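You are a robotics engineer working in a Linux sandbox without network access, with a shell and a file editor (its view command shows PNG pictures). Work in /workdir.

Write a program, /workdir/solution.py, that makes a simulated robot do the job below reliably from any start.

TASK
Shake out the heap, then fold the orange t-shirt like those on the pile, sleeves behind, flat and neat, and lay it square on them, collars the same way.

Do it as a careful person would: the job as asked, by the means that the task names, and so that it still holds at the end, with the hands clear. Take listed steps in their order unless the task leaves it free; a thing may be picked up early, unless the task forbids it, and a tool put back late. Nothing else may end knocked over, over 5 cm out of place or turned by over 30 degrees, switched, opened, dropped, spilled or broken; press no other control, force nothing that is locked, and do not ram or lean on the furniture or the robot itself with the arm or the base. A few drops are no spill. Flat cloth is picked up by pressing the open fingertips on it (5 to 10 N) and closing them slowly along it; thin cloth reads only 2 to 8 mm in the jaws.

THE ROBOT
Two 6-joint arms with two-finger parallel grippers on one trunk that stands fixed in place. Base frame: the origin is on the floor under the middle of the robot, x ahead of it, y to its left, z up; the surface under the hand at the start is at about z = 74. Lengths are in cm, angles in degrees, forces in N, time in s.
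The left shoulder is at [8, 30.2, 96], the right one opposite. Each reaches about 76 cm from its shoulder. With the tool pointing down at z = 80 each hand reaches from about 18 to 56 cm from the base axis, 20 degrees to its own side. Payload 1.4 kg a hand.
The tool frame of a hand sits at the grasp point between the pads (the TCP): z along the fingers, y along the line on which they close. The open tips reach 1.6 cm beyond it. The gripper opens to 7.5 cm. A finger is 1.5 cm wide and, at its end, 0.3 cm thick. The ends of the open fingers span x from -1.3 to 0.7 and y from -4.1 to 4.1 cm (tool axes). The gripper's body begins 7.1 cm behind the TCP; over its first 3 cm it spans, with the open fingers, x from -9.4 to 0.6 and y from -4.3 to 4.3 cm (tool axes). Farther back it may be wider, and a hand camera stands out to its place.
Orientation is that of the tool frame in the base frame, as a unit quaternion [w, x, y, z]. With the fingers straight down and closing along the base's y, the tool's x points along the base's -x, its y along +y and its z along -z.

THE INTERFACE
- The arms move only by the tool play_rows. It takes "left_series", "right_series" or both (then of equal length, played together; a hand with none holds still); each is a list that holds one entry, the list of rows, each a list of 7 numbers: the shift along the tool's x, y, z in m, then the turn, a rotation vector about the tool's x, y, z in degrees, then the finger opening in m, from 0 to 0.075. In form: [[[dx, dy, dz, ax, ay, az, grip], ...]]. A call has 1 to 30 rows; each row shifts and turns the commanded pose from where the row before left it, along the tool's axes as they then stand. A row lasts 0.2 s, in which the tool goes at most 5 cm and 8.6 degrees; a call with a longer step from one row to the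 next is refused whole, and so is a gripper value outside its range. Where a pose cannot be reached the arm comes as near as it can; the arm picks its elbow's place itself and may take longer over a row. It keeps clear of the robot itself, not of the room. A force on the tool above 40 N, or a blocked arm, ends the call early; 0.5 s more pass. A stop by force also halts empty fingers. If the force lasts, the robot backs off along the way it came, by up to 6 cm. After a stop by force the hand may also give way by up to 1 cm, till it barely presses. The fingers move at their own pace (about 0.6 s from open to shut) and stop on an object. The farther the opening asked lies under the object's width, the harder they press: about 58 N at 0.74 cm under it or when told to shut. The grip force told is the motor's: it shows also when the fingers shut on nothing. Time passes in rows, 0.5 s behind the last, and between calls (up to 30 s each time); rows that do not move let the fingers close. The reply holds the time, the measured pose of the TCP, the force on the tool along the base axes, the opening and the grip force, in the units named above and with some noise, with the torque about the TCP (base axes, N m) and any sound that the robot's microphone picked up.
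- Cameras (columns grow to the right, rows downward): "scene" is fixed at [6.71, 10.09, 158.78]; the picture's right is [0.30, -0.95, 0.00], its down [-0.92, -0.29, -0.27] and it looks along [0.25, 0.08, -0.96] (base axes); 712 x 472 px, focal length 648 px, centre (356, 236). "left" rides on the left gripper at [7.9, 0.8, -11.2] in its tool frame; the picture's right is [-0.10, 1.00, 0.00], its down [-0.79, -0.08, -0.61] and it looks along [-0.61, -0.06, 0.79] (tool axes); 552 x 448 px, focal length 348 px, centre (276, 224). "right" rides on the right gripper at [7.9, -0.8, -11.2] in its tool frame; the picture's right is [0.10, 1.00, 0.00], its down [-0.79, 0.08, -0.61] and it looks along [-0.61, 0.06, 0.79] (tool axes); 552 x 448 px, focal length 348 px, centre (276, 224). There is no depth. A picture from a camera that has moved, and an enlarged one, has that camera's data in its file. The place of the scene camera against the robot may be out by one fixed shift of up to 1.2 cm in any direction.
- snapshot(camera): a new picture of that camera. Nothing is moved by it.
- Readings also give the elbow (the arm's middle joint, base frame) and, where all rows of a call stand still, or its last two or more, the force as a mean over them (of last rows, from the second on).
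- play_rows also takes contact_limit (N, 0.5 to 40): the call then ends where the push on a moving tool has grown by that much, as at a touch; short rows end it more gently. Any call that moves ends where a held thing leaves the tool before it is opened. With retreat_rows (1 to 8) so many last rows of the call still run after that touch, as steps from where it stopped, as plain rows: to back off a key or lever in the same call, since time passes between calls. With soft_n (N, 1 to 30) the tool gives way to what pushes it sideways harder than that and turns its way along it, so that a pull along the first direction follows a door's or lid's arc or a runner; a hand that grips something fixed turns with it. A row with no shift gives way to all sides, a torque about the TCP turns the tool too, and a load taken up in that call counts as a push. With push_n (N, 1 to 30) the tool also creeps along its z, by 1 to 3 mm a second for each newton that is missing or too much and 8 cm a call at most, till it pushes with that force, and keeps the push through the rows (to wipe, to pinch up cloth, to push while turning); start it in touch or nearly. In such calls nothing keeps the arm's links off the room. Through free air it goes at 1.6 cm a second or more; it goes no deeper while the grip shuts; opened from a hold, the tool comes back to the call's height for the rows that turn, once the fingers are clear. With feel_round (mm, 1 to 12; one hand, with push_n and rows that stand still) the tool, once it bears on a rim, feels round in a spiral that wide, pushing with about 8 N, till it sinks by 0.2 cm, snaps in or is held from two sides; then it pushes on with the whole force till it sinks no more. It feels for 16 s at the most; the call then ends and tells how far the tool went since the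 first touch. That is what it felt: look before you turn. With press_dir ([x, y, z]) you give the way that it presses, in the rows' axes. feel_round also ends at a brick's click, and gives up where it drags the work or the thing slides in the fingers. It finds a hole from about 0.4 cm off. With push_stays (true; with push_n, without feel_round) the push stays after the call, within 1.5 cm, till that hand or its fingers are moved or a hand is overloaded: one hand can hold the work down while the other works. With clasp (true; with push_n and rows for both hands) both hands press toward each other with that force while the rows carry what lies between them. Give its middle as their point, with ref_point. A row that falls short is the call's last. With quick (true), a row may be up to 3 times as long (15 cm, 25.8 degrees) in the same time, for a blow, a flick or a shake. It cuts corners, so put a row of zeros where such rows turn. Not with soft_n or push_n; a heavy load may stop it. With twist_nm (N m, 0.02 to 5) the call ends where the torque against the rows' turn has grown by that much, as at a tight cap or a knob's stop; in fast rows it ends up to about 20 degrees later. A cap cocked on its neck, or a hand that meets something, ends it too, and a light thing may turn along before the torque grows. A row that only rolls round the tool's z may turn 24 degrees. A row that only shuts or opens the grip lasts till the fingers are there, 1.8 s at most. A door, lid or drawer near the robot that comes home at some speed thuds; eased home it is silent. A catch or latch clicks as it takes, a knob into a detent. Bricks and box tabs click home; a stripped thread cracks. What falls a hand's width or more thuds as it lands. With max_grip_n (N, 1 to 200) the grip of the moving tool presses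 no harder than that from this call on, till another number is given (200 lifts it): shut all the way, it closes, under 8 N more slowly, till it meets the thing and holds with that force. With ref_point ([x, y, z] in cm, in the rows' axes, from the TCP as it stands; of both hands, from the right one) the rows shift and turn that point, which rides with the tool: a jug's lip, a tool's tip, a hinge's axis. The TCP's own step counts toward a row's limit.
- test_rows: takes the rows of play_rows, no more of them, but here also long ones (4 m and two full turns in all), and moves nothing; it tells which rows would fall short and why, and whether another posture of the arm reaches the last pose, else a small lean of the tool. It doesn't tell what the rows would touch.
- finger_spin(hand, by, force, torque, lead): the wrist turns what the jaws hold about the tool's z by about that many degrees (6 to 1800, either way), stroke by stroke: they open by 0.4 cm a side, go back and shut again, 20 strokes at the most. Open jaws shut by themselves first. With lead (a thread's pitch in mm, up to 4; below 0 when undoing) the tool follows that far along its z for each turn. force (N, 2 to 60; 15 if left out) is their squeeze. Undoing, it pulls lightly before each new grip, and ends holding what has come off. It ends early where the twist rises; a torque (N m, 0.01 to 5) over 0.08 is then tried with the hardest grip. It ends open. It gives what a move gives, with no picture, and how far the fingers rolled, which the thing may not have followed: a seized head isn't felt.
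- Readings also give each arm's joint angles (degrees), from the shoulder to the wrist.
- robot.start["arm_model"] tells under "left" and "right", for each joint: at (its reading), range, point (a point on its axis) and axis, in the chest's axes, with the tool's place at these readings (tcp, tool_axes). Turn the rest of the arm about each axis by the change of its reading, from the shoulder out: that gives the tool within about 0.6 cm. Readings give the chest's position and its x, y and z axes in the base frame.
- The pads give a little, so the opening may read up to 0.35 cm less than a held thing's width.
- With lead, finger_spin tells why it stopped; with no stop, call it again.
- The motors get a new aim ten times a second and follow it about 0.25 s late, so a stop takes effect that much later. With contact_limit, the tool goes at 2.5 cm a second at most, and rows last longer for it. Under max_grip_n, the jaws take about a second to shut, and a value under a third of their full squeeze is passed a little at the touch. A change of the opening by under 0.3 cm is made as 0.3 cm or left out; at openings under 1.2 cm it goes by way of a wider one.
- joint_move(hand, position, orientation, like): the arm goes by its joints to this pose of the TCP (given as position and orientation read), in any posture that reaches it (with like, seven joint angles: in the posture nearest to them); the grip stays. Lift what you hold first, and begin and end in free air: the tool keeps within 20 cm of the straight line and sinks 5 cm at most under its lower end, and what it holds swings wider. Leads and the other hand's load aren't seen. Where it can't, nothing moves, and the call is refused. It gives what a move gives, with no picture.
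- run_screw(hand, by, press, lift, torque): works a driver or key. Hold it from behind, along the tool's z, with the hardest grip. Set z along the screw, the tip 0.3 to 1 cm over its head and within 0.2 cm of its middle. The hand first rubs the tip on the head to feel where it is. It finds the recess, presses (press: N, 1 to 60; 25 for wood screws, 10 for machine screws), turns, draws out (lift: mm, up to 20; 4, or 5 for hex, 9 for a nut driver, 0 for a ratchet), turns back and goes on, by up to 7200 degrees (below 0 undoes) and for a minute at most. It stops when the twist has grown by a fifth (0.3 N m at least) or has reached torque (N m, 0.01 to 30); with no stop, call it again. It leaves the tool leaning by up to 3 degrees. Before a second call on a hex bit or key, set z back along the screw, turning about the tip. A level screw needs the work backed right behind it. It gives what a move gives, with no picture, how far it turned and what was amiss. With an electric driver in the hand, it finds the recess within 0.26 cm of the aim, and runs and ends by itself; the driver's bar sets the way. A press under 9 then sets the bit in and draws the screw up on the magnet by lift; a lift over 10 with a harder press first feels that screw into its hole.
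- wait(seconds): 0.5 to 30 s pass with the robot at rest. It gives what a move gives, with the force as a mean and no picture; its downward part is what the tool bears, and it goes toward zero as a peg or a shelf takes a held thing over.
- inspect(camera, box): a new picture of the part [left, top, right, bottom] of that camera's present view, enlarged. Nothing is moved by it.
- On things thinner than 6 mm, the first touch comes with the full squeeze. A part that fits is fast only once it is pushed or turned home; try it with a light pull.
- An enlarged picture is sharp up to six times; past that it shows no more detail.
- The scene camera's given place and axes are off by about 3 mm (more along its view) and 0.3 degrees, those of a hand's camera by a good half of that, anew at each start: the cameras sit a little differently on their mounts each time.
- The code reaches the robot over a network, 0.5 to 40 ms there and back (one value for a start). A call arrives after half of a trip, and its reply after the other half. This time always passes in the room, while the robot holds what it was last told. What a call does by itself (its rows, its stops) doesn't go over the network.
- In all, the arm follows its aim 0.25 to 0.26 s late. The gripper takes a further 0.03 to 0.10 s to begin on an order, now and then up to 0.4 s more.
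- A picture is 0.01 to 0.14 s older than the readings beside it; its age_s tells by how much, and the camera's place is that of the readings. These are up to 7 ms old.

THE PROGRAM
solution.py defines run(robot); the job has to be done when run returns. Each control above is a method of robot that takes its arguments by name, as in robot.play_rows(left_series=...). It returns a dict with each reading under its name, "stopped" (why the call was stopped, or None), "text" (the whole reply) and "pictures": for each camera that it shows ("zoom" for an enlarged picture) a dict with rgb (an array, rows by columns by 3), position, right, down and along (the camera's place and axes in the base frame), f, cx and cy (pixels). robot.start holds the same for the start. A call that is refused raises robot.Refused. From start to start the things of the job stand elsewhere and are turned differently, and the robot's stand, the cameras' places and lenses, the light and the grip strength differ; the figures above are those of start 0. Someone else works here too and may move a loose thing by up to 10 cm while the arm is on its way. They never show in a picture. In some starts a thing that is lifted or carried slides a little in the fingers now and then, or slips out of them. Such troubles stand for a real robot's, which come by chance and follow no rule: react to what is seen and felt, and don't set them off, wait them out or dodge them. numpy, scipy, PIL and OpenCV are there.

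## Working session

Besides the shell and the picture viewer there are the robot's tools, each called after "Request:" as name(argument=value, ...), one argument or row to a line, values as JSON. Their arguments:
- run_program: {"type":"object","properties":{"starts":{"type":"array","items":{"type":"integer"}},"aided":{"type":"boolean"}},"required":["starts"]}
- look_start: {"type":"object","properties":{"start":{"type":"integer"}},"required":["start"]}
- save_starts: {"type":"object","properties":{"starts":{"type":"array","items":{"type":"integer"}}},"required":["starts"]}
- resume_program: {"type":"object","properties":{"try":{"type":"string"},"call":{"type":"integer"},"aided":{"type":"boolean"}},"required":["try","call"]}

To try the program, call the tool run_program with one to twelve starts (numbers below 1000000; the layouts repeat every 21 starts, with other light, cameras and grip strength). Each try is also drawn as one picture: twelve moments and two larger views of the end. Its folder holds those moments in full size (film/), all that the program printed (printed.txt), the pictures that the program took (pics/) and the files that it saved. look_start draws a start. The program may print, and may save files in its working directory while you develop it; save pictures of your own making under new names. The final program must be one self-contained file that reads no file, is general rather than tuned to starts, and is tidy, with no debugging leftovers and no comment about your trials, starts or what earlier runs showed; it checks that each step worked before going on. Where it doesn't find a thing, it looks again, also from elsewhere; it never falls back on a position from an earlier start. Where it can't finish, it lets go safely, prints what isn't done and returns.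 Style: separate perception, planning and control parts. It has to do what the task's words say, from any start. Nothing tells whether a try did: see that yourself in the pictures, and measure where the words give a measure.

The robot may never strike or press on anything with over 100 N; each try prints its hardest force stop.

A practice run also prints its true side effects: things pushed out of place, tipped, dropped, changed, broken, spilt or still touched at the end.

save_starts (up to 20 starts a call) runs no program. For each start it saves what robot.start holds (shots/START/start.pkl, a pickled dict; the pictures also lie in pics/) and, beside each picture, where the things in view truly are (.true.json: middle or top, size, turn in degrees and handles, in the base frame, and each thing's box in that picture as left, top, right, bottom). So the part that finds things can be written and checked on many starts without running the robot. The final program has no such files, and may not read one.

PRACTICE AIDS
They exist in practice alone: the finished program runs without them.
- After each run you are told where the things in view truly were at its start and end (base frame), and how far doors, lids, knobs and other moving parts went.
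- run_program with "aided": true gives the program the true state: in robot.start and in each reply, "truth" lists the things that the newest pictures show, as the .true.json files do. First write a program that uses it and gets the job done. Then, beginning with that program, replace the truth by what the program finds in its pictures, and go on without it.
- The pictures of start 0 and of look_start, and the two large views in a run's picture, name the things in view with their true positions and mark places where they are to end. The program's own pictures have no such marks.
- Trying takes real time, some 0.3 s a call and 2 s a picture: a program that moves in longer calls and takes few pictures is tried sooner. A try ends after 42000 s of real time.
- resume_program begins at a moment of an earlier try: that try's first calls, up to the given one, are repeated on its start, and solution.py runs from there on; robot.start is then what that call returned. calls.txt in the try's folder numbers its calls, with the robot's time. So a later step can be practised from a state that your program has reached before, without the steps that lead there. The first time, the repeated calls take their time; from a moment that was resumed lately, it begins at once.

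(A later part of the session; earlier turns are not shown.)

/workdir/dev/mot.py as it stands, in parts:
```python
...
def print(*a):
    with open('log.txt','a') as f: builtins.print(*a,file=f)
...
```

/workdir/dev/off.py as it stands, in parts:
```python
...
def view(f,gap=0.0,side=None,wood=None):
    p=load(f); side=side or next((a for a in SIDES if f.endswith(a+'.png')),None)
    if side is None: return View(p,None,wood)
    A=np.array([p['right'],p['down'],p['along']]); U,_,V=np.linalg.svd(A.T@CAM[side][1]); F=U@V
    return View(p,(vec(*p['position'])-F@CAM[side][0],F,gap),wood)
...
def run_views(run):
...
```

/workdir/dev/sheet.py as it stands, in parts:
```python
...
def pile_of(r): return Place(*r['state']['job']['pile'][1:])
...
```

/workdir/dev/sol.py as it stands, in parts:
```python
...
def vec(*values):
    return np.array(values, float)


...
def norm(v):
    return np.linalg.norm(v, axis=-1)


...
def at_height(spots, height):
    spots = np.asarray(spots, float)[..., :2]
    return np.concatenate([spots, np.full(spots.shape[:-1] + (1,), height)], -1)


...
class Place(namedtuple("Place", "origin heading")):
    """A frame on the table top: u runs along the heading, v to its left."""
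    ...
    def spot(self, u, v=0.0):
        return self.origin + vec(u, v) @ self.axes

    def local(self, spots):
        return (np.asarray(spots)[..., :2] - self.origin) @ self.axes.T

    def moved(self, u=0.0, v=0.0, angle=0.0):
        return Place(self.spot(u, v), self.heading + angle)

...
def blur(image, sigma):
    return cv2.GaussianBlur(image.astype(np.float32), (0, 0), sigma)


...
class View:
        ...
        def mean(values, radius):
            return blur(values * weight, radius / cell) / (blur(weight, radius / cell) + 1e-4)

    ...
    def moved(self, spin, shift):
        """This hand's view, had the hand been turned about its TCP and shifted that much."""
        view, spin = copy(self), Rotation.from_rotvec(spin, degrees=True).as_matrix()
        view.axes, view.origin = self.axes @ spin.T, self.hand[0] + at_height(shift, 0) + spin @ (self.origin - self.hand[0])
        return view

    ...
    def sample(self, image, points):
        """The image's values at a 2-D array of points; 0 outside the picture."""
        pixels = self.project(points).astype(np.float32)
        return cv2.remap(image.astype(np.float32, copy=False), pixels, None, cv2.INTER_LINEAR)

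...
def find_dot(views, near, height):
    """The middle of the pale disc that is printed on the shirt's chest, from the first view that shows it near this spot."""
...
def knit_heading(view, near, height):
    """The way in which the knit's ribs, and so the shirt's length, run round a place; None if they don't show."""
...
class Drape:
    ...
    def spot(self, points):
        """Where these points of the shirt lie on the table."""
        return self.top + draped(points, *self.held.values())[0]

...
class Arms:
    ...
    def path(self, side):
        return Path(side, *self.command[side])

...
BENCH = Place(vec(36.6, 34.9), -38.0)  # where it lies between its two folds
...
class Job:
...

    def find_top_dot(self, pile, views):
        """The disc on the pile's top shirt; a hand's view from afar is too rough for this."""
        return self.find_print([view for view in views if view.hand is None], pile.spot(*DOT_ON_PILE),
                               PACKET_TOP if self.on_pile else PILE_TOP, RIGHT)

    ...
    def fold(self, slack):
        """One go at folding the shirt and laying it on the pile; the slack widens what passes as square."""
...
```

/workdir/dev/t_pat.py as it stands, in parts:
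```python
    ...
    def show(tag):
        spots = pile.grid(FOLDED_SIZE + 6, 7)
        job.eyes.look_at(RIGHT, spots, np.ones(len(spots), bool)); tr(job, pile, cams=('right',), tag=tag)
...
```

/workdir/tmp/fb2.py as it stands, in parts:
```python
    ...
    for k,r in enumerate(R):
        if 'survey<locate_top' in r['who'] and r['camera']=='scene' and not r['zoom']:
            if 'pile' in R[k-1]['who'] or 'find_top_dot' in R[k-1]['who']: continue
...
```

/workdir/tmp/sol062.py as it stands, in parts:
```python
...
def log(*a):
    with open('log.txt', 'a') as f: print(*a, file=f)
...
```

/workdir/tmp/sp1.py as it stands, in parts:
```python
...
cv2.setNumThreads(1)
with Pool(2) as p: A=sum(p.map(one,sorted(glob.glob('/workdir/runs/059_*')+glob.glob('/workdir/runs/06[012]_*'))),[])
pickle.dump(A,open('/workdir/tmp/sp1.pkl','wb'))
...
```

View /workdir/tmp/m.png

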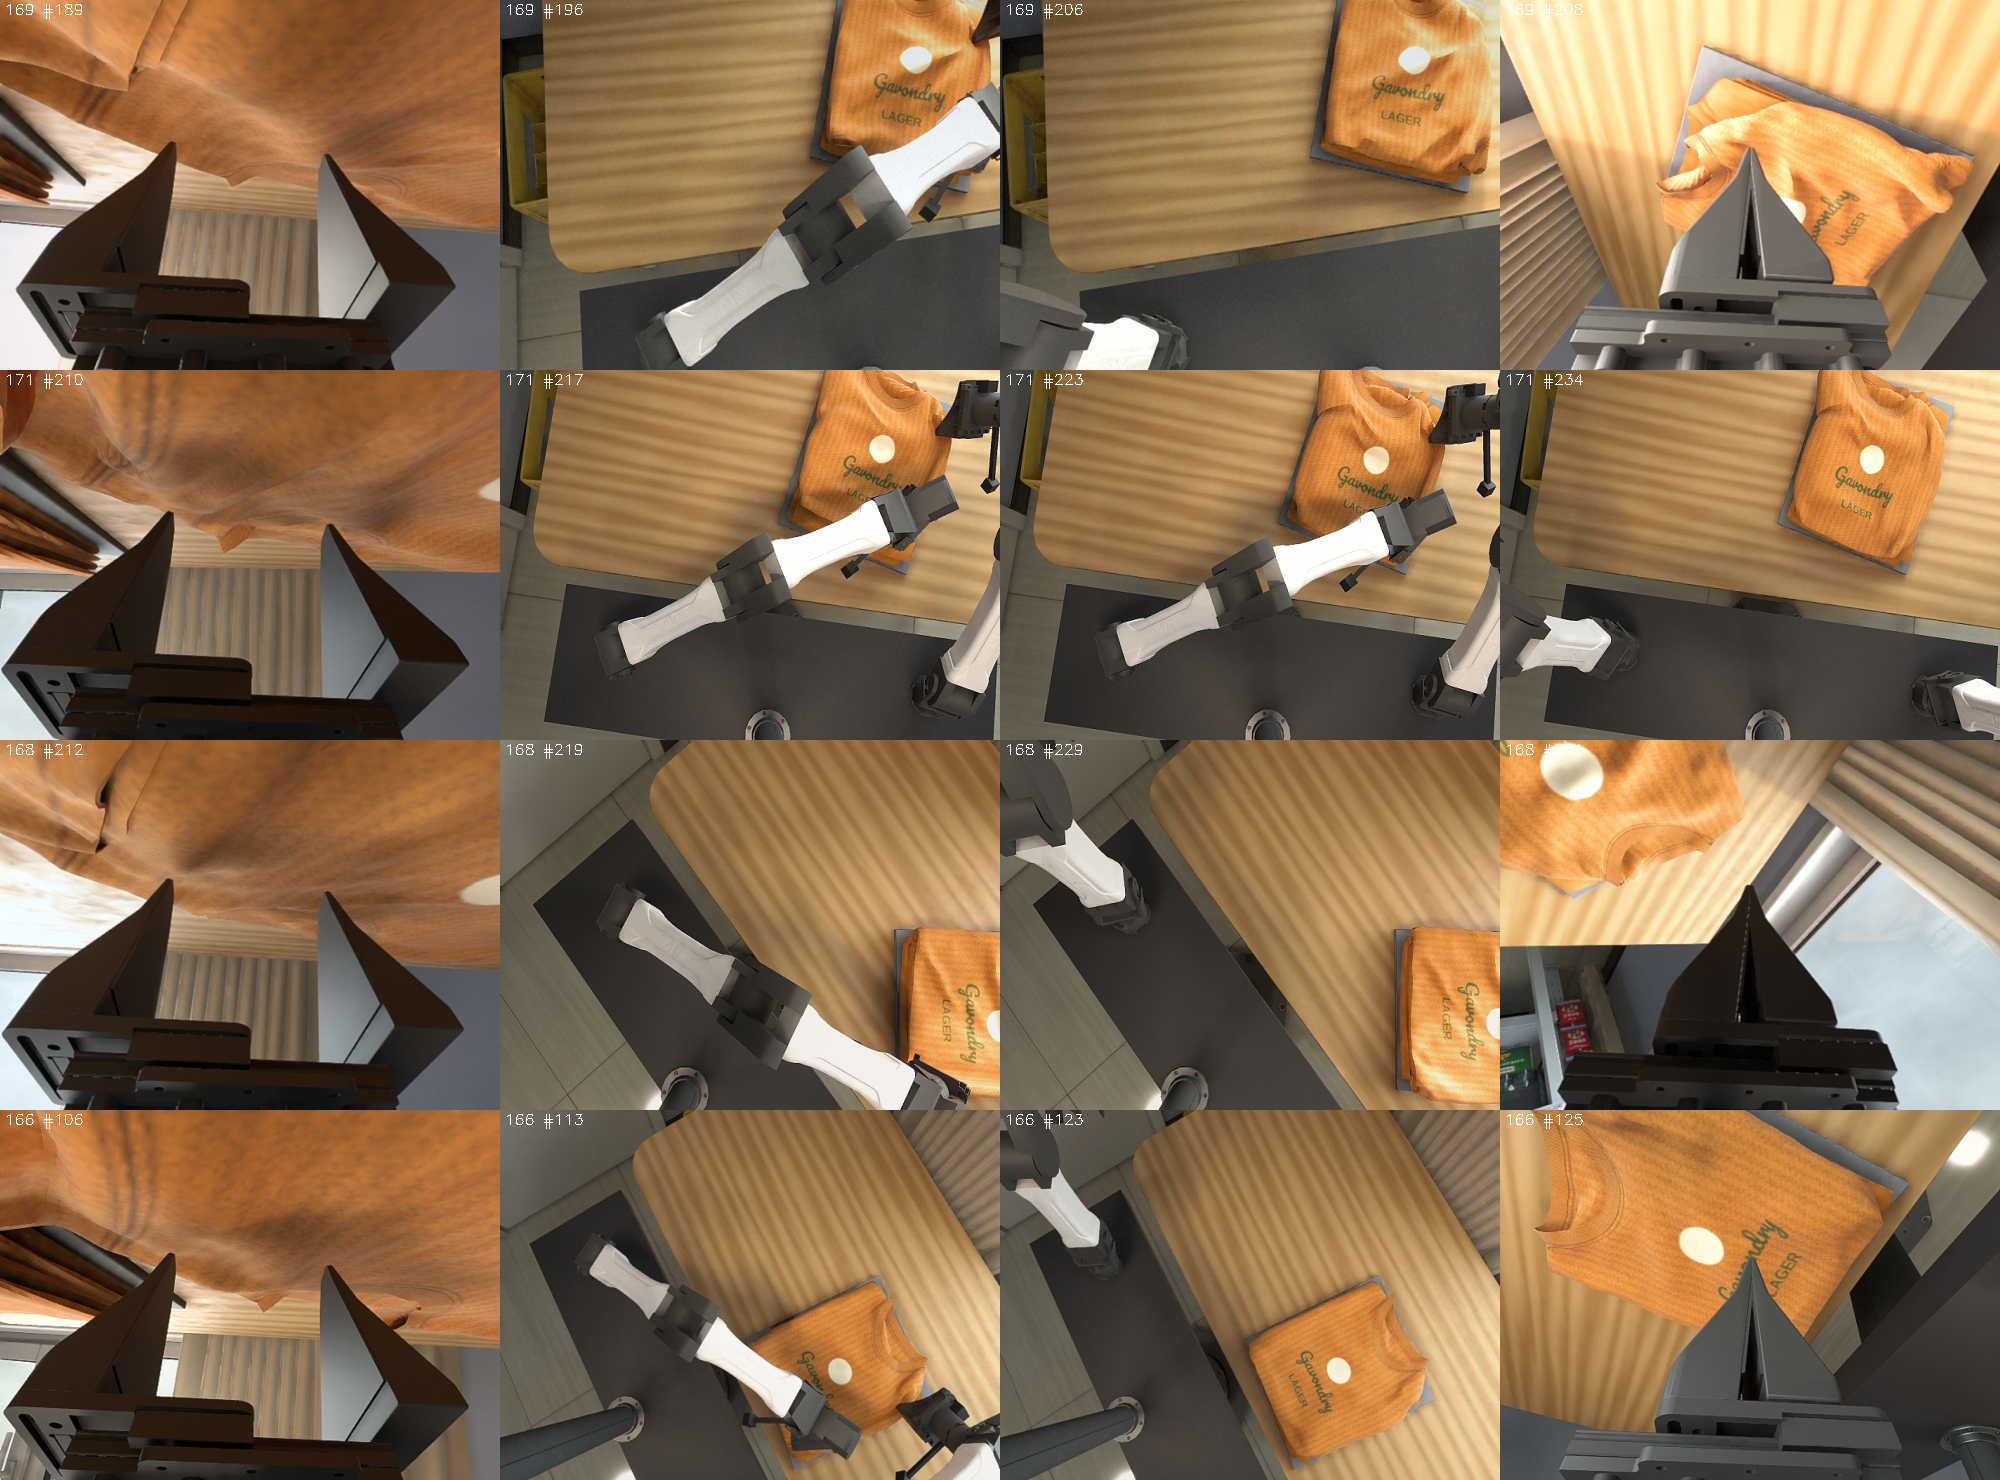

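```bash
cd /workdir; cat > tmp/sp4.py <<'E'
import sys,re; sys.path.insert(0,'/workdir/dev')
from off import *
num=lambda s:[float(x) for x in re.findall(r'-?\d+\.?\d*',s)]
for d in sorted(glob.glob('/workdir/runs/06[012]_*')):
    L=open(d+'/log.txt').read().split('\n'); top=None; sh={}
    for i,l in enumerate(L):
        if l.startswith('   half'):
            n=num(l); fold=Place(vec(*n[:2]),n[2]); top=Place(fold.spot(n[7],n[8]),n[6]).moved(-n[7]); H=n
        if l.startswith('   hover'): sh[l.split()[1]]=vec(*num(l.split('shift')[1]))
        if 'press_and_close<pinch<take_side_line' in l:
            P=getattr(sys,'P',{}); sys.P=P
            for part in l.split('|')[1:]:
                n=num(part); P[part.split()[0]]=(vec(*n[:2]),n[-1],sh[part.split()[0]])
        if '[carry<take_side_line' in l:
            g=[num(p)[-1] for p in l.split('|')[1:3]]; P=sys.P
            laid=[x.strip() for x in L[i:i+70] if x.startswith(('   laid','   packet'))]
            print(d[-3:],'u%.1f dh%.1f'%(H[7],H[6]-H[2]),'L',top.local(P['l'][0]),top.local(P['l'][0]+P['l'][2]),'R(from dot)',top.local(P['r'][0])-(H[7],0),top.local(P['r'][0]+P['r'][2])-(H[7],0),'g',g,' '.join(laid))
E
python3 tmp/sp4.py; cat tmp/pk3.py; python3 tmp/pk3.py '060_start*' '061_start*'
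```

```text
139 u16.0 dh-1.5 L [  0.3 -14.3] [  2.2 -14.1] R(from dot) [  7.9 -12.8] [  8.  -12.6] g [0.46, 0.66] laid [ 0.5 -3.8  3. ] laid [-0.1 -1.7  2.5] packet [-0.4 -1.2] [1.6 2.1]
140 u17.1 dh0.5 L [  4.2 -14.9] [  2.3 -13.1] R(from dot) [  7.6 -14. ] [  8.4 -14. ] g [0.37, 0.48] laid [-0.1 -0.8 -2. ] packet [-0.5 -0.2] [1.7 1.3]
141 u17.0 dh-1.5 L [  1.4 -14.5] [  1.9 -14.7] R(from dot) [  7.9 -13.3] [  8.  -13.4] g [0.46, 0.62] laid [0. 0. 0.] packet [ 0.  -0.4] [0.  1.8]
142 u17.7 dh1.0 L [  3. -14.] [  1.9 -13.8] R(from dot) [  6.7 -13.5] [  8.  -13.4] g [0.61, 0.66] laid [-0.8  0.   2. ] packet [-1.1  0.5] [1.6 1.6]
143 u15.6 dh-1.0 L [  1.  -14.8] [  1.6 -14.5] R(from dot) [  9.6 -13.6] [  9.9 -13.7] g [0.45, 0.66] laid [-1.  -1.  -0.5] packet [-1.4 -0.8] [2.4 2.9]
144 u16.9 dh-2.5 L [  0.4 -14.3] [  1.5 -14.3] R(from dot) [  8.3 -15. ] [  9.  -14.3] g [0.3, 0.53] laid [0. 0. 0.] packet [-0.  -1.3] [0.8 0.3]
145 u17.1 dh3.0 L [  2.5 -13.8] [  1.8 -13.3] R(from dot) [  7.9 -13.8] [  7.9 -13.8] g [0.55, 0.48] laid [ 0.8  0.1 -2.5] packet [0.9 0.2] [0.6 1.9]
146 u17.9 dh-3.0 L [  1.7 -13.9] [  2.5 -13.6] R(from dot) [  6.3 -14.9] [  6.5 -14.8] g [0.43, 0.46] laid [-0.3 -1.   0. ] packet [-0.8 -0.4] [1.4 0.7]
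147 u16.8 dh1.5 L [  1.9 -13.9] [  1.6 -13.4] R(from dot) [  8.5 -14.8] [  8.8 -14.4] g [0.6, 0.46] laid [-0.4 -0.5 -1.5] packet [-1. -0.] [3.3 1.2]
147 u16.6 dh3.0 L [  2.4 -14.4] [  1.9 -14. ] R(from dot) [  8.1 -14.9] [  8.8 -14.4] g [0.48, 0.62] laid [ 0.3 -0.1 -4. ] packet [0.3 0.3] [3.3 1.3]
148 u18.1 dh2.0 L [  3.2 -14.2] [  1.7 -14. ] R(from dot) [  6.7 -14.3] [  6.7 -14.3] g [0.51, 0.45] laid [-0.6 -0.4 -2.5] packet [-0.6  0. ] [1.6 1.7]
149 u17.8 dh0.5 L [  3.2 -14. ] [  1.6 -13.6] R(from dot) [  6.9 -14. ] [  7.4 -14. ] g [0.44, 0.51] 
149 u16.6 dh1.5 L [  3.2 -14.6] [  2.1 -14.2] R(from dot) [  7.5 -14. ] [  9.1 -14.1] g [0.3, 0.68] 
151 u16.2 dh0.5 L [  1.6 -14.2] [  1.2 -13.6] R(from dot) [  8.9 -13.2] [  8.9 -13.2] g [0.67, 0.7] laid [0. 0. 0.] packet [1.  0.2] [0.  0.5]
152 u17.7 dh1.0 L [  1.2 -12.9] [  1.7 -13.4] R(from dot) [  7.6 -14.4] [  7.8 -14.5] g [0.48, 0.43] laid [ 0.9 -0.9 -0.5] packet [ 0.8 -0.5] [1.3 0.9]
154 u17.7 dh-0.0 L [  2.2 -13.4] [  1.8 -13.6] R(from dot) [  7.7 -13.8] [  7.7 -13.8] g [0.45, 0.62] laid [ 0.5 -0.7 -2. ] packet [ 0.3 -0.5] [0.7 0.8]
155 u17.6 dh0.0 L [  2.1 -15.3] [  1.5 -14.5] R(from dot) [  8.1 -16.3] [  8.6 -14. ] g [0.74, 0.74] laid [-0.1  2.1  1. ] laid [0.2 0.2 1.5] packet [0.1 0.3] [0.2 1.7]
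156 u16.5 dh-1.0 L [  1.7 -13.7] [  1.9 -13.5] R(from dot) [  8.7 -13.2] [  8.7 -13.2] g [0.47, 0.49] laid [0. 0. 0.] packet [-0.2  0.1] [1.8 1.3]
157 u16.9 dh1.0 L [  2.7 -13.2] [  2.1 -13.1] R(from dot) [  8.2 -13.7] [  8.5 -13.8] g [0.61, 0.72] laid [-0.3  0.7 -1. ] packet [-0.   0.9] [2.1 0.2]
158 u18.1 dh2.6 L [  1.8 -14.3] [  1.5 -14.1] R(from dot) [  6.9 -13. ] [  6.9 -13. ] g [0.49, 0.46] laid [-0.7 -0.3  1. ] packet [-0.9  0. ] [1.7 1.2]
160 u15.1 dh-0.5 L [  0.4 -13.7] [  1.6 -13.4] R(from dot) [  9.6 -12.1] [  9.6 -12.1] g [0.65, 0.42] laid [0. 0. 0.] packet [-1.  -0.7] [1.  0.9]
161 u16.7 dh2.0 L [  1.8 -13.6] [  1.7 -13. ] R(from dot) [  8.3 -13.1] [  8.8 -13.1] g [0.47, 0.68] laid [0.  0.4 4. ] packet [-0.6  0.9] [0.5 1.6]
162 u18.8 dh-4.0 L [  1.5 -13. ] [  1.3 -14.2] R(from dot) [  6.1 -12.6] [  6.7 -12.8] g [0.23, 0.69] laid [-3.  -1.5  9.5] laid [-0.6 -0.4  5. ] packet [-0.5 -0.3] [1.7 0.8]
163 u16.3 dh1.5 L [  2.  -13.9] [  1.6 -13.5] R(from dot) [  9.4 -13.9] [  9.4 -13.8] g [0.29, 0.59] laid [-0.4 -0.3 -4. ] packet [-0.2 -0. ] [1.3 0.3]
164 u16.1 dh-0.0 L [  0.8 -14.6] [  1.4 -14.2] R(from dot) [  8.9 -13. ] [  9.1 -13. ] g [0.66, 0.47] laid [-0.6 -0.7  3. ] packet [-0.8 -0.4] [0.9 1. ]
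165 u16.5 dh-2.0 L [  2.4 -13.1] [  1.9 -12.9] R(from dot) [  9.2 -13.6] [  9.2 -13.4] g [0.37, 0.62] laid [-0.4 -1.7 -3. ] packet [-1.1 -1.1] [1.4 0.8]
166 u16.9 dh-2.0 L [  2.1 -12.7] [  1.8 -12.6] R(from dot) [  8.2 -13.3] [  8.6 -13.3] g [0.26, 0.61] laid [-0.   0.1  0.5] packet [-0.3  0.3] [0.9 1.3]
167 u17.8 dh-1.5 L [  1.3 -12.2] [  2.  -12.5] R(from dot) [  7.8 -13.6] [  8.1 -13.6] g [0.27, 0.45] laid [0. 0. 0.] packet [ 0.3 -2.5] [1.4 1.4]
168 u17.6 dh0.9 L [  2.7 -13.1] [  1.8 -12.9] R(from dot) [  6.9 -13.1] [  8.2 -13.3] g [0.58, 0.61] laid [0. 0. 0.] packet [ 0.1 -1.9] [0.9 0. ]
169 u17.1 dh2.5 L [  1.9 -13.1] [  1.3 -12.8] R(from dot) [  6.7 -13.3] [  8.3 -12.3] g [0.45, 0.42] laid [ 1.2 -0.3  0. ] packet [1.1 0. ] [0.4 0.7]
170 u17.6 dh1.6 L [  3.2 -13.3] [  1.8 -12.7] R(from dot) [  7.1 -13.1] [  7.9 -12.9] g [0.42, 0.49] laid [0. 0. 0.] packet [0.5 0.3] [0.9 0.7]
171 u16.4 dh4.0 L [  1.6 -13.7] [  1.7 -13. ] R(from dot) [  8.2 -14.7] [  9.5 -14.5] g [0.43, 0.51] laid [ 2.7 -0.9 -4.5] laid [ 0.  -0.4 -3. ] packet [-0.1  0.5] [2.6 0.5]
172 u16.7 dh-1.5 L [  2.2 -12.6] [  1.8 -12.5] R(from dot) [  9.  -13.3] [  9.  -13.2] g [0.39, 0.62] laid [-0.8 -1.   0.5] packet [-1.2 -0.7] [0.9 0.7]
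173 u17.4 dh4.5 L [  2.1 -13.1] [  1.9 -13.5] R(from dot) [  6.5 -14.3] [  8.6 -14.4] g [0.63, 0.6] laid [ 1.6 -0.9  0. ] packet [ 1.3 -0.4] [3.7 1. ]
174 u16.0 dh-0.5 L [  2.8 -13.2] [  1.8 -12.7] R(from dot) [  8.8 -13.2] [  9.9 -13. ] g [0.48, 0.48] laid [ 0.3 -0.4  0. ] packet [-0.3  0.3] [2.9 0.6]
174 u16.7 dh6.0 L [  2.6 -14.1] [  1.7 -13.2] R(from dot) [  8.  -13.1] [  9.2 -13.2] g [0.42, 0.45] laid [ 0.3  0.5 -3.5] packet [0.1 0.8] [2.4 1.5]
import sys; sys.path.insert(0,'/workdir/dev')
from sheet import *
ims=[]
for d in sorted(sum((glob.glob(f'/workdir/runs/{p}') for p in sys.argv[1:]),[])):
    run=d.split('/')[-1]; R=run_views(run)
    rs=[r for r in R if not r['zoom'] and 'check_packet' in r['who']]
    if not rs: continue
    P=None
    for r in rs:
        T=[x for x in r['truth'] or [] if x['name'].startswith('folded') and x['centre'][2]>77]
        P=Place(vec(*T[0]['centre'][:2]),T[0]['yaw']+90) if T else P or pile_of(r)
        if r['camera']=='scene' or 'look_at' in r['who']:
            im=on_pile(r,P,s=9,z=81); cv2.putText(im,run.split('start')[1]+' #%d '%r['call']+r['camera'],(4,14),0,.5,(255,255,255),1); ims.append(im)
show(ims,min(4,len(ims)))
```

```bash
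cd /workdir; cat src/e_control.py | sed -n '/^class Eyes/,$p'; grep -n "def plan_view" -A42 src/d_planning.py; cat > tmp/st1.py <<'E'
import sys; sys.path.insert(0,'/workdir/dev')
from sheet import *
for d in sorted(glob.glob('/workdir/runs/062_*')):
    run=d.split('/')[-1]; R=run_views(run)
    k=[k for k,r in enumerate(R) if 'check_packet' in r['who']][0]
    print(run,[(r['call'],r['camera'][0],r['who'].split('<')[1],None if r['hand'] is None else np.round(r['load']().origin)) for r in R[k:k+12] if not r['zoom']][:6])
E
python3 tmp/st1.py | sed 's/array//g'
```

```text
class Eyes:
    """Takes pictures, and remembers how each camera renders the table."""

    def __init__(self, robot, arms):
        self.robot, self.arms, self.wood_colours = robot, arms, {}
        self.wood_colours[LEFT] = View(robot.start["pictures"][LEFT], (*arms.pose(LEFT), arms.gap(LEFT))).wood_colour

    def _view(self, camera, picture):
        hand = (*self.arms.pose(camera), self.arms.gap(camera)) if camera in SIDES else None
        view = View(picture, hand, self.wood_colours.get(camera))
        self.wood_colours[camera] = view.wood_colour
        note("view", camera, picture, view)
        return view

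    def glance(self, camera):
        return self._view(camera, self.robot.snapshot(camera=camera)["pictures"][camera])

    def look(self, camera):
        """A view from a camera, and a closer, darker one where part of the table is burnt out."""
        views = [self.glance(camera)]
        box = views[0].burnt_box()
        if box:
            views.append(self._view(camera, self.robot.inspect(camera=camera, box=box)["pictures"]["zoom"]))
        return views

    def look_at(self, side, spots, wanted):
        """Views of some spots, above all the wanted ones, from a pose of the hand that is made for them."""
        self.arms.travel({side: viewpoint(side, spots, wanted, self.arms.command[OTHER[side]])}, 0.0)
        return self.look(side)

    def look_down(self, side, point):
        """Views from just above a point, where the slant of the hand's camera matters least."""
        frame = leaning(side, point + 8 * UP)
        self.arms.travel({side: (point + 8 * UP + at_height(2.5 * frame[:, 0], 0), frame)}, OPEN)
        return self.look(side)
062_start163 [(208, 's', 'check_packet', None), (210, 'r', 'look_at', ([ 50., -38., 114.])), (213, 's', 'fit_pile', None), (215, 'r', 'look_at', ([ 45., -37., 120.])), (227, 's', 'fit_pile', None), (229, 'r', 'look_at', ([ 42., -18., 120.]))]
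062_start164 [(206, 's', 'check_packet', None), (208, 'r', 'look_at', ([ 45., -15., 119.])), (211, 's', 'fit_pile', None), (213, 'r', 'look_at', ([ 44., -13., 119.])), (225, 's', 'fit_pile', None), (227, 'r', 'look_at', ([ 38., -54., 120.]))]
062_start165 [(250, 's', 'check_packet', None), (252, 'r', 'look_at', ([ 38., -46., 119.])), (255, 's', 'fit_pile', None), (257, 'r', 'look_at', ([ 47., -49., 114.])), (271, 's', 'fit_pile', None), (273, 'r', 'look_at', ([ 41., -29., 114.]))]
062_start166 [(123, 's', 'check_packet', None), (125, 'r', 'look_at', ([ 38., -35., 113.])), (128, 's', 'fit_pile', None), (130, 'r', 'look_at', ([ 40., -40., 119.])), (143, 's', 'fit_pile', None), (145, 'r', 'look_at', ([ 29., -57., 119.]))]
062_start167 [(616, 's', 'check_packet', None), (618, 'r', 'look_at', ([ 46., -45., 115.])), (620, 'r', 'look_down', ([ 39., -26., 102.])), (623, 's', 'fit_pile', None), (625, 'r', 'look_at', ([ 46., -45., 114.])), (627, 'r', 'look_down', ([ 39., -26., 101.]))]
062_start168 [(229, 's', 'check_packet', None), (231, 'r', 'look_at', ([ 43., -18., 118.])), (234, 'r', 'look_down', ([ 39., -29., 102.])), (237, 's', 'fit_pile', None), (239, 'r', 'look_at', ([ 44., -18., 113.])), (241, 'r', 'look_down', ([ 39., -28., 102.]))]
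062_start169 [(206, 's', 'check_packet', None), (208, 'r', 'look_at', ([ 44., -48., 115.])), (212, 's', 'fit_pile', None), (214, 'r', 'look_at', ([ 45., -39., 120.])), (228, 's', 'fit_pile', None), (230, 'r', 'look_at', ([ 31., -55., 119.]))]
062_start170 [(242, 's', 'check_packet', None), (244, 'r', 'look_at', ([ 44., -43., 120.])), (246, 'r', 'look_down', ([ 39., -26., 102.])), (249, 's', 'fit_pile', None), (251, 'r', 'look_at', ([ 44., -42., 121.])), (253, 'r', 'look_down', ([ 40., -25., 102.]))]
062_start171 [(234, 's', 'check_packet', None), (237, 'r', 'look_at', ([ 46., -35., 120.])), (240, 's', 'fit_pile', None), (243, 'r', 'look_at', ([ 48., -34., 119.])), (256, 's', 'fit_pile', None), (258, 'r', 'look_at', ([ 33., -10., 119.]))]
062_start172 [(216, 's', 'check_packet', None), (219, 'r', 'look_at', ([ 44., -49., 120.])), (223, 's', 'fit_pile', None), (226, 'r', 'look_at', ([ 44., -50., 120.])), (239, 's', 'fit_pile', None), (242, 'r', 'look_at', ([ 37., -55., 121.]))]
062_start173 [(268, 's', 'check_packet', None), (271, 'r', 'look_at', ([ 41., -38., 119.])), (274, 's', 'clear_pile', None), (277, 'r', 'clear_pile', ([ 31., -10.,  95.])), (285, 's', 'fit_pile', None), (288, 'r', 'look_at', ([ 46., -36., 120.]))]
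062_start174 [(117, 's', 'check_packet', None), (119, 'r', 'look_at', ([ 47., -41., 120.])), (122, 's', 'clear_pile', None), (124, 'r', 'clear_pile', ([ 39., -13.,  95.])), (132, 's', 'fit_pile', None), (134, 'r', 'look_at', ([ 45., -41., 120.]))]
```

```bash
cd /workdir; cat > tmp/st2.py <<'E'
import sys; sys.path.insert(0,'/workdir/dev')
from sheet import *
S=8
def relief(a,b,P,z=81.5):
    G=np.stack(np.meshgrid(np.arange(24,-24,-1/S),np.arange(20,-20,-1/S),indexing='ij'),-1); X=at_height(P.origin+G@P.axes,z)
    def tex(v,X):
        s=v.sample(v.shade,X); f=v.sample(v.free,X)>.99; h=(s-blur(s*f,5)/(blur(f,5)+1e-3))*f
        return np.uint8(np.clip(128+50*h/np.sqrt(blur(h*h,8)+1e-5),0,255)),f
    A,fa=tex(a,X)
    da,db=(find_dot([v],P.spot(-2),z) for v in (a,b))
    sh=np.zeros(3) if da is None or db is None else at_height(db-da,0)
    B,fb=tex(b,X+sh)
    dis=cv2.DISOpticalFlow_create(2); dis.setFinestScale(0); dis.setPatchSize(16); dis.setPatchStride(4)
    F=dis.calc(A,B,None); Fb=dis.calc(B,A,None)
    yy,xx=np.mgrid[:A.shape[0],:A.shape[1]].astype('f4'); ok=norm(F+cv2.remap(Fb,xx+F[...,0],yy+F[...,1],1))<1
    ok&=cv2.erode(np.uint8(fa&fb),np.ones((13,13)))>0
    D=(-F[...,::-1]/S)@P.axes
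    par=((X-b.origin)[...,:2]/(b.origin[2]-z)-(X-a.origin)[...,:2]/(a.origin[2]-z))
    H=(D*par).sum(-1)/(par*par).sum(-1)
    inner=ok&(np.abs(G[...,0])<15)&(np.abs(G[...,1])<11)&(norm(par)>.04)
    M=np.dstack([G,np.ones_like(H)]); w=np.ones(inner.sum())
    for _ in range(5):
        c=np.linalg.lstsq(M[inner]*w[:,None],H[inner]*w,rcond=None)[0]; r=H-M@c; w=1/np.hypot(1,r[inner]/.5)
    im=cv2.applyColorMap(np.uint8(np.clip(128+r*50,0,255)),cv2.COLORMAP_JET)[...,::-1]*(ok&(norm(par)>.04))[...,None]
    return a.sample(a.rgb,X),im,r[inner].std(),np.median(norm(par)),inner.mean()
ims=[]
for d in sorted(glob.glob('/workdir/runs/06[012]_*')):
    run=d.split('/')[-1]; R=run_views(run)
    ks=[k for k,r in enumerate(R) if 'look_at<check_packet' in r['who'] and not r['zoom']]
    if not ks: continue
    k=ks[-1]; n=[r for r in R[k+1:k+9] if 'look_at<fit_pile' in r['who'] and not r['zoom']]
    if not n or any('clear' in r['who'] for r in R[k:k+5]): continue
    a,b=R[k]['load'](),n[0]['load']()
    if norm((a.origin-b.origin)[:2])<2.5: continue
    im,h,sd,par,fr=relief(a,b,pile_of(R[k])); print(run,'%.2f %.2f %.2f'%(sd,par,fr))
    im=np.ascontiguousarray(im); cv2.putText(im,run[-3:],(4,14),0,.5,(255,255,255),1); ims+=[im,h]
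show(ims,6)
E
python3 tmp/st2.py
```

```text
060_start139 0.56 0.18 0.23
060_start141 0.40 0.34 0.15
060_start143 0.43 0.21 0.11
060_start145 0.66 0.27 0.21
061_start151 0.49 0.21 0.13
061_start152 1.01 0.15 0.21
061_start154 0.32 0.50 0.09
061_start161 0.47 0.13 0.14
062_start163 0.69 0.19 0.18
062_start165 0.68 0.29 0.13
062_start166 0.94 0.12 0.14
062_start169 0.99 0.34 0.09
062_start171 1.73 0.07 0.23
062_start174 0.77 0.07 0.23
```

View /workdir/tmp/m.png

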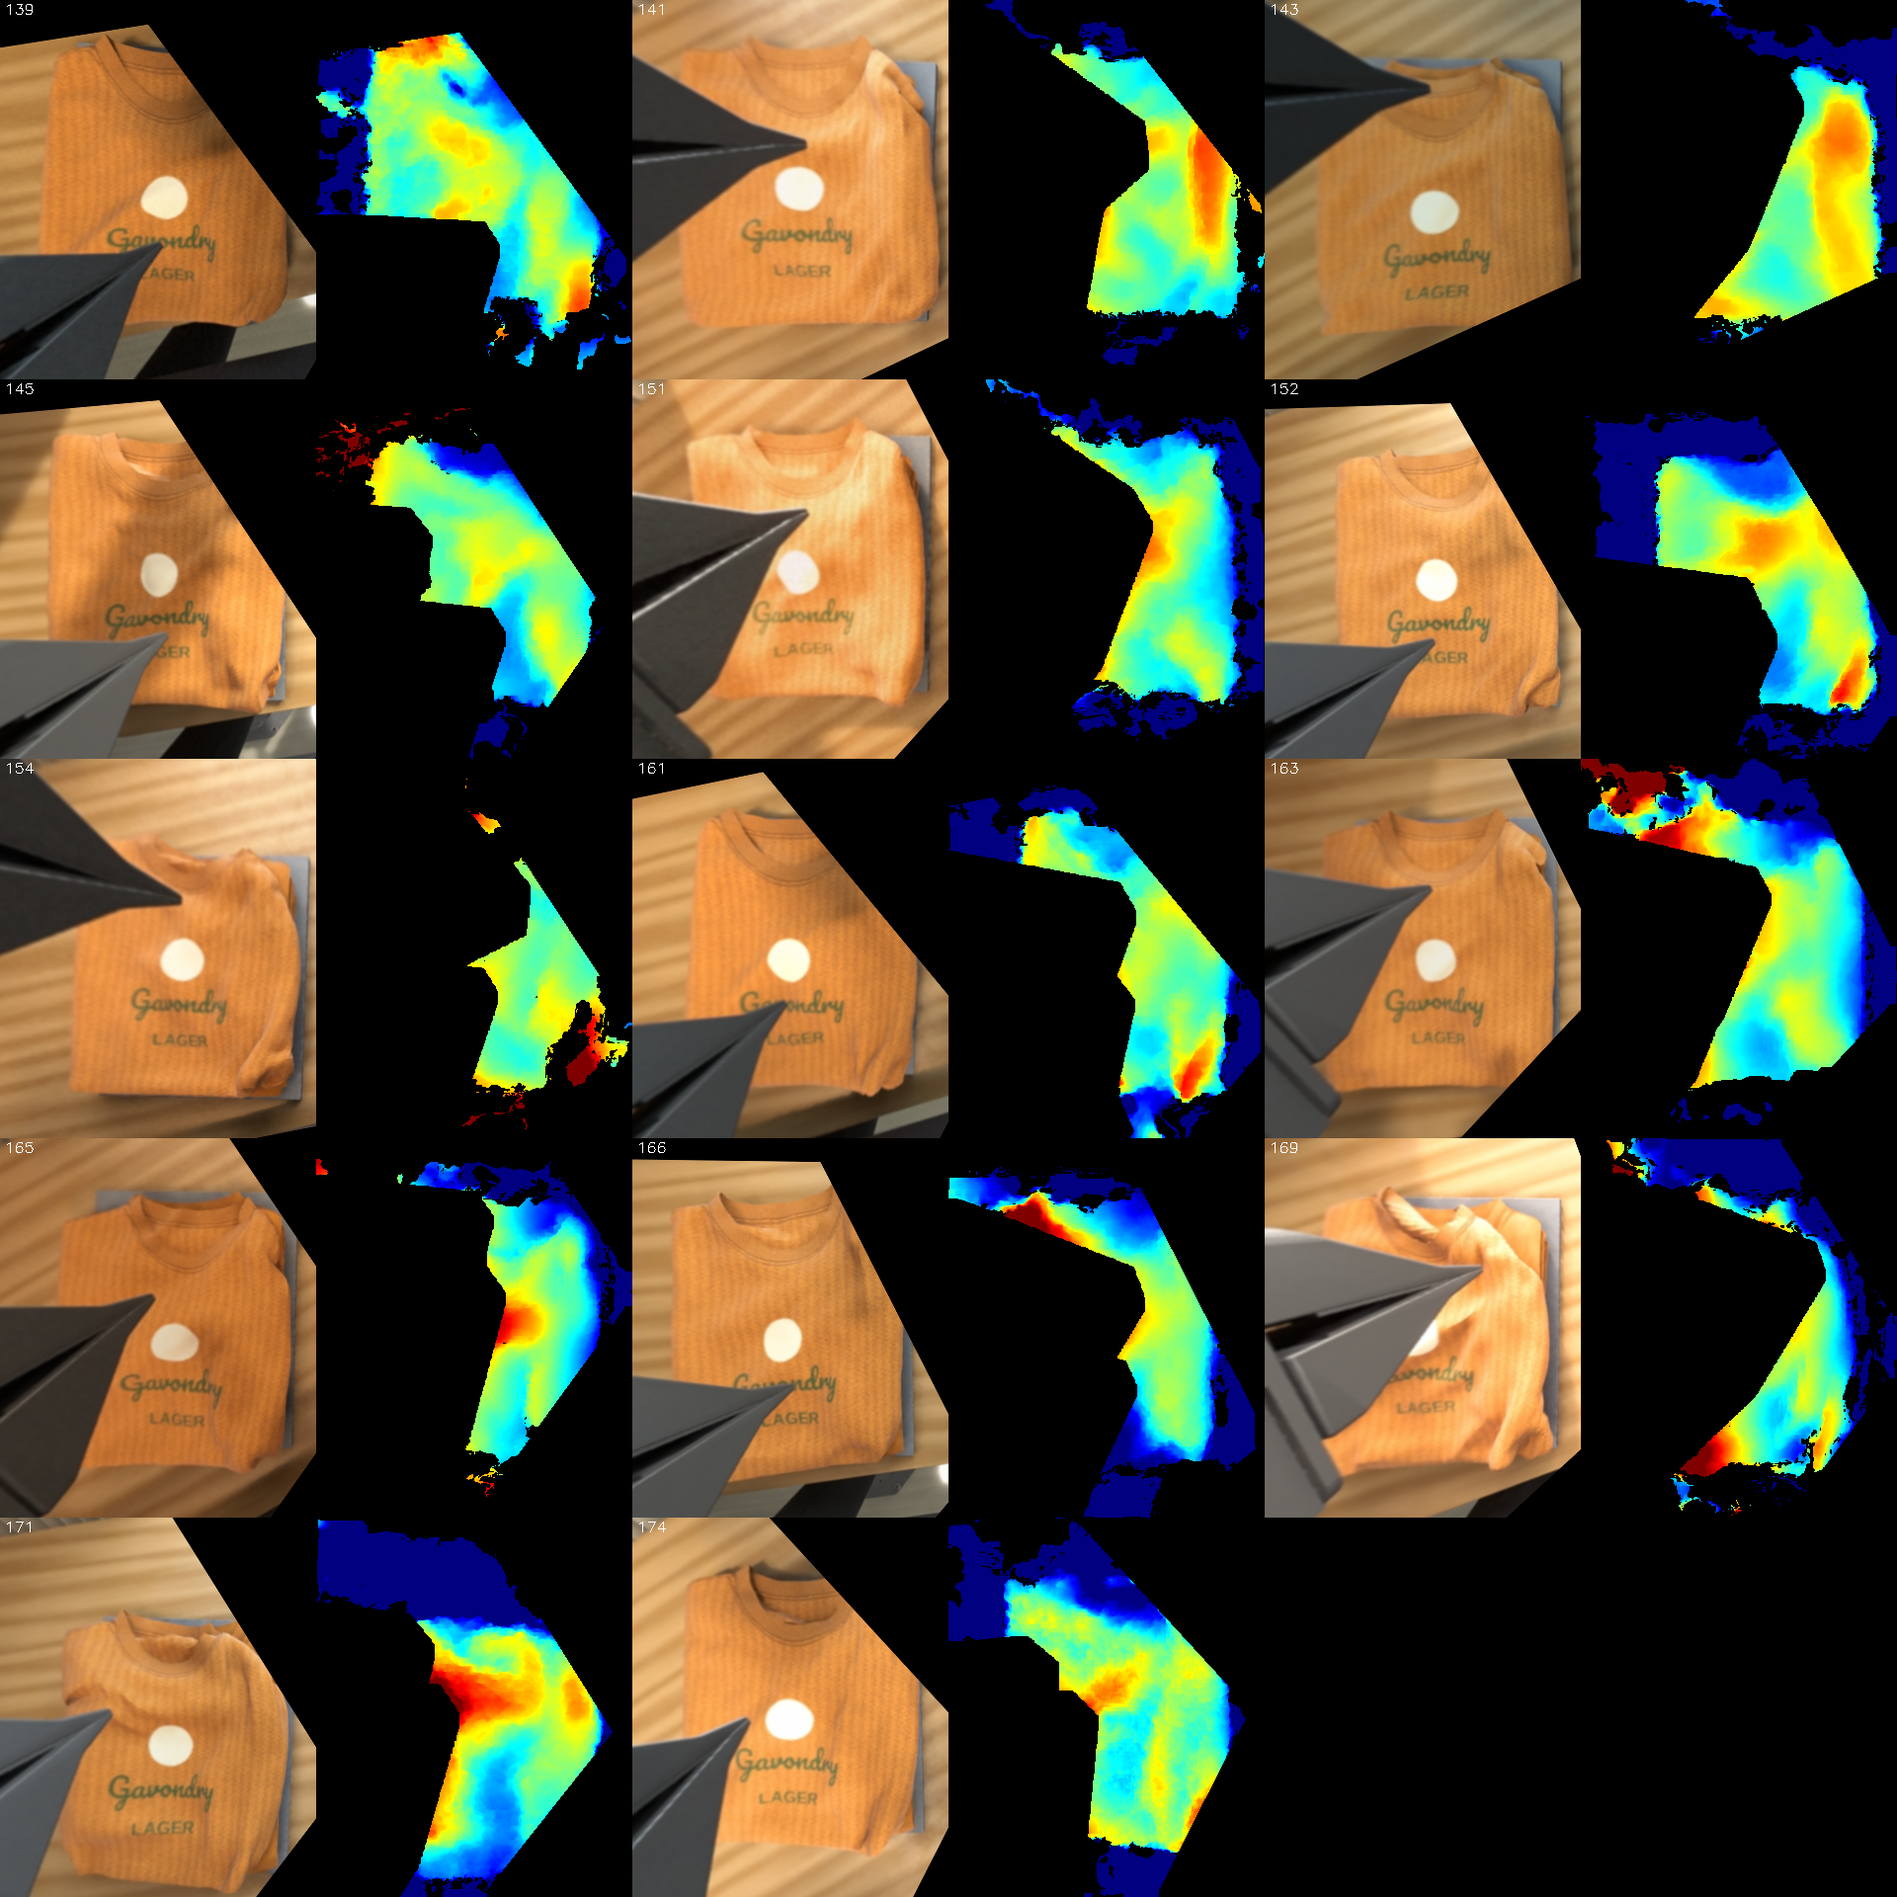

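```bash
cd /workdir; for r in 060_start141 060_start144 061_start151 061_start156 061_start160 062_start167 062_start168 062_start170 062_start166 062_start164; do echo "== $r"; grep -E "^   (pile|top dot|laid|packet)" runs/$r/log.txt | grep -B2 -A3 laid | cut -c1-80 | tr '\n' '|'; echo; done; sed -n '/^class Arms/,/^class Eyes/p' src/e_control.py | sed -n '/def let_go/,/def ridge/p' | head -60; grep -n "def pat" -A12 src/e_control.py
```

```text
== 060_start141
   pile (55.1,-25.6,-30.3) 0.53|   top dot [-4.5 -0. ]|   laid [0. 0. 0.]|   packet [ 0.  -0.4] [0.  1.8]|   pile (54.8,-24.2,-26.8) 0.55|   top dot [-2.5 -1.2]|
== 060_start144
   pile (45.6,-23.7,-28.5) 0.7|   top dot [-3.1 -0. ]|   laid [0. 0. 0.]|   packet [-0.  -1.3] [0.8 0.3]|   pile (45.4,-24.1,-28.5) 0.76|   top dot [-2.  -0.8]|
== 061_start151
   pile (53.3,-28.7,-34.4) 0.72|   top dot [-4.3 -0. ]|   laid [0. 0. 0.]|   packet [1.  0.2] [0.  0.5]|   pile (52.8,-28.9,-35.5) 0.61|   top dot [-2.4  0.9]|
== 061_start156
   pile (55.0,-28.0,-36.1) 0.61|   top dot [-3.5 -0.7]|   laid [0. 0. 0.]|   packet [-0.2  0.1] [1.8 1.3]|   pile (55.1,-27.1,-38.5) 0.66|   top dot [-2.1 -1.5]|
== 061_start160
   pile (45.3,-18.4,-21.2) 0.63|   top dot [-3.3  0.1]|   laid [0. 0. 0.]|   packet [-1.  -0.7] [1.  0.9]|   pile (46.0,-19.1,-19.3) 0.83|   top dot [-4.9  0. ]|
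== 062_start167
   pile (51.8,-25.9,-32.9) 0.61|   top dot [-3.6  0.6]|   laid [0. 0. 0.]|   packet [ 0.3 -2.5] [1.4 1.4]|   pile (52.5,-24.3,-33.7) 0.72|   top dot [-1.3 -3.5]|
== 062_start168
   pile (52.0,-29.3,-40.6) 0.63|   top dot [-3.  -0.3]|   laid [0. 0. 0.]|   packet [ 0.1 -1.9] [0.9 0. ]|   pile (51.9,-29.4,-41.0) 0.63|   top dot [-0.9 -2.5]|
== 062_start170
   pile (53.2,-23.8,-28.3) 0.63|   top dot [-3.2 -0.7]|   laid [0. 0. 0.]|   packet [0.5 0.3] [0.9 0.7]|   pile (53.6,-22.7,-28.4) 0.72|   top dot [-0.8 -1.2]|
== 062_start166
   pile (43.0,-16.7,-7.4) 0.83|   top dot [-2.4 -0.3]|   laid [-0.   0.1  0.5]|   packet [-0.3  0.3] [0.9 1.3]|   pile (42.8,-16.7,-6.5) 0.96|   top dot [-1.2  0. ]|
== 062_start164
   pile (46.8,-22.3,-29.1) 0.91|   top dot [-1.2 -0.5]|   laid [-0.6 -0.7  3. ]|   packet [-0.8 -0.4] [0.9 1. ]|   pile (47.7,-23.3,-28.4) 0.88|   top dot [-2.5 -0.5]|
    def let_go(self, sides=SIDES):
        """Open the fingers a little, then lift them off the cloth."""
        paths = []
        for side in sides:
            path = self.path(side).stay(2, max(0.03, self.command[side][2]))
            back = np.clip(radius_of(side, path.end) - 60, 1.2, 5) * towards(heading_of(side, path.end))
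            paths.append(path.line(path.end + at_height(-back, np.clip(110 - path.end[2], 0, 7))))
        if paths:
            self.follow(paths)

    def span(self):
        """How far apart the hands' fingertips are."""
        left, right = (self.pose(side)[0] + TIP * self.command[side][1][:, 2] for side in SIDES)
        return norm(left - right)

    def ridge(self, heading):
32:    def path(self, side):
33-        return Path(side, *self.command[side])
34-
35-    def _check_move(self, sides):
36-        """A move that has ended early is a Trouble; the hands then go on from where they are."""
37-        if self.state["stopped"] or "out of reach" in self.state["text"]:
38-            for side in SIDES if self.state["stopped"] else sides:
39-                self.command[side] = (*self.pose(side), min(OPEN, self.gap(side) / 100) * (self.gap(side) > 1.5))
40-                self.adrift.add(side)
41-            raise Trouble(f"a move ended early: {self.state['stopped'] or 'out of reach'}")
42-
43-    def play(self, poses, **options):
44-        """Play one row for each (point, frame, grip)."""
--
132:    def pat(self, side, point, frame):
133-        """Come straight down on cloth with the fingers apart, and lift them again."""
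134-        self.travel({side: (point + 11 * UP, frame)}, 0.05, {side: (point + 5 * UP, frame)})
135-        self.follow([self.path(side).line(point, rows=4, fit=False).stay(1).line(point + 9 * UP, rows=3)])
136-
137-    def let_go(self, sides=SIDES):
138-        """Open the fingers a little, then lift them off the cloth."""
139-        paths = []
140-        for side in sides:
141-            path = self.path(side).stay(2, max(0.03, self.command[side][2]))
142-            back = np.clip(radius_of(side, path.end) - 60, 1.2, 5) * towards(heading_of(side, path.end))
143-            paths.append(path.line(path.end + at_height(-back, np.clip(110 - path.end[2], 0, 7))))
144-        if paths:
```

```bash
cd /workdir; cat > tmp/cr1.py <<'E'
import sys,re; sys.path.insert(0,'/workdir/dev')
from sheet import *
from multiprocessing import Pool
num=lambda s:[float(x) for x in re.findall(r'-?\d+\.?\d*',s)]
def creases(view,place,z,U,W):
    G=np.stack(np.meshgrid(np.arange(U[1],U[0],-.2),np.arange(W,-W,-.2),indexing='ij'),-1); X=at_height(place.origin+G@place.axes,z)
    s=blur(view.sample(view.shade,X),0.55/.2); f=cv2.erode(np.uint8(view.sample(view.free*(1-view.grey),X)>.5),np.ones((15,15)))>0
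    gu,gv=np.gradient(s,.2); uu,uv=np.gradient(gu,.2); vv=np.gradient(gv,.2)[1]
    e=(uu+vv)/2+np.hypot((uu-vv)/2,uv)
    m=f&~(norm(G)<5)&~((np.abs(G[...,0]+6.5)<3.6)&(np.abs(G[...,1])<9))&~((np.abs(G[...,0]+10.7)<2.6)&(np.abs(G[...,1])<6))
    return view.sample(view.rgb,X),e*m,m
def one(d):
    run=d.split('/')[-1]; out=[]
    try: R=run_views(run)
    except Exception: return out
    for k,r in enumerate(R):
        if r['camera']!='scene' or r['zoom']: continue
        if 'survey<locate_top' in r['who'] and 'pile' not in R[k-1]['who'] and 'find_top' not in R[k-1]['who']: kind,P,z,U,W='B',BENCH.moved(17),74.8,(-13,12),17
        elif 'check_packet' in r['who']: kind,P,z,U,W='P',pile_of(r).moved(-2),81.9,(-12,9),12
        else: continue
        v=r['load'](); dot=find_dot([v],P.origin,z)
        if dot is None: continue
        P=Place(dot,knit_heading(v,Place(dot,P.heading),z) or P.heading)
        im,e,m=creases(v,P,z,U,W); out.append((kind,np.percentile(e[m],98),run[-3:],im,e))
    return out
cv2.setNumThreads(1)
with Pool(2) as p: A=sum(p.map(one,sorted(glob.glob('/workdir/runs/059_*')+glob.glob('/workdir/runs/06[012]_*'))),[])
ims=[]
for kind in 'BP':
    B=sorted([a for a in A if a[0]==kind],key=lambda a:-a[1]); print(kind,[(a[2],round(float(a[1]),3)) for a in B])
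    for a in B[:18]:
        im=np.ascontiguousarray(cv2.resize(a[3],None,fx=1.8,fy=1.8)); cv2.putText(im,a[2]+' %.2f'%a[1],(4,14),0,.5,(255,255,255),1); ims.append(im)
show(ims,6)
E
python3 tmp/cr1.py; for d in runs/059_* runs/06[012]_*; do grep -E "look_down<find_print<spread|^   spread|^   half" $d/log.txt | awk -v d=${d: -3} '/look_down/{h=1;next} /spread/{s=$0; hh=h; h=0; p=1; next} p&&hh{print d, s, "u", $(NF-1)} {p=0}'; done
```

```text
B [('171', 0.229), ('131', 0.158), ('171', 0.138), ('155', 0.127), ('127', 0.111), ('142', 0.106), ('153', 0.105), ('168', 0.105), ('162', 0.101), ('142', 0.094), ('146', 0.093), ('158', 0.093), ('136', 0.091), ('145', 0.091), ('173', 0.09), ('157', 0.085), ('167', 0.085), ('167', 0.084), ('144', 0.083), ('173', 0.08), ('141', 0.078), ('141', 0.077), ('161', 0.076), ('134', 0.075), ('129', 0.074), ('147', 0.074), ('148', 0.073), ('164', 0.073), ('169', 0.073), ('173', 0.071), ('170', 0.068), ('173', 0.068), ('170', 0.067), ('167', 0.066), ('135', 0.066), ('165', 0.066), ('147', 0.066), ('139', 0.065), ('140', 0.064), ('135', 0.064), ('167', 0.062), ('166', 0.062), ('133', 0.062), ('173', 0.062), ('156', 0.062), ('156', 0.061), ('160', 0.059), ('160', 0.059), ('163', 0.058), ('149', 0.058), ('167', 0.057), ('143', 0.057), ('130', 0.056), ('172', 0.054), ('154', 0.054), ('152', 0.054), ('128', 0.052), ('149', 0.051), ('126', 0.048), ('126', 0.047), ('151', 0.043), ('151', 0.043)]
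P [('171', 0.256), ('169', 0.256), ('129', 0.245), ('172', 0.219), ('162', 0.196), ('145', 0.172), ('134', 0.152), ('155', 0.143), ('174', 0.133), ('148', 0.128), ('174', 0.124), ('173', 0.123), ('127', 0.12), ('139', 0.115), ('154', 0.113), ('140', 0.104), ('142', 0.101), ('133', 0.094), ('161', 0.08), ('152', 0.075), ('143', 0.071), ('128', 0.071), ('157', 0.07), ('146', 0.068), ('147', 0.068), ('166', 0.065), ('163', 0.062), ('165', 0.06), ('147', 0.059), ('136', 0.055), ('130', 0.049), ('158', 0.045), ('164', 0.038)]
```

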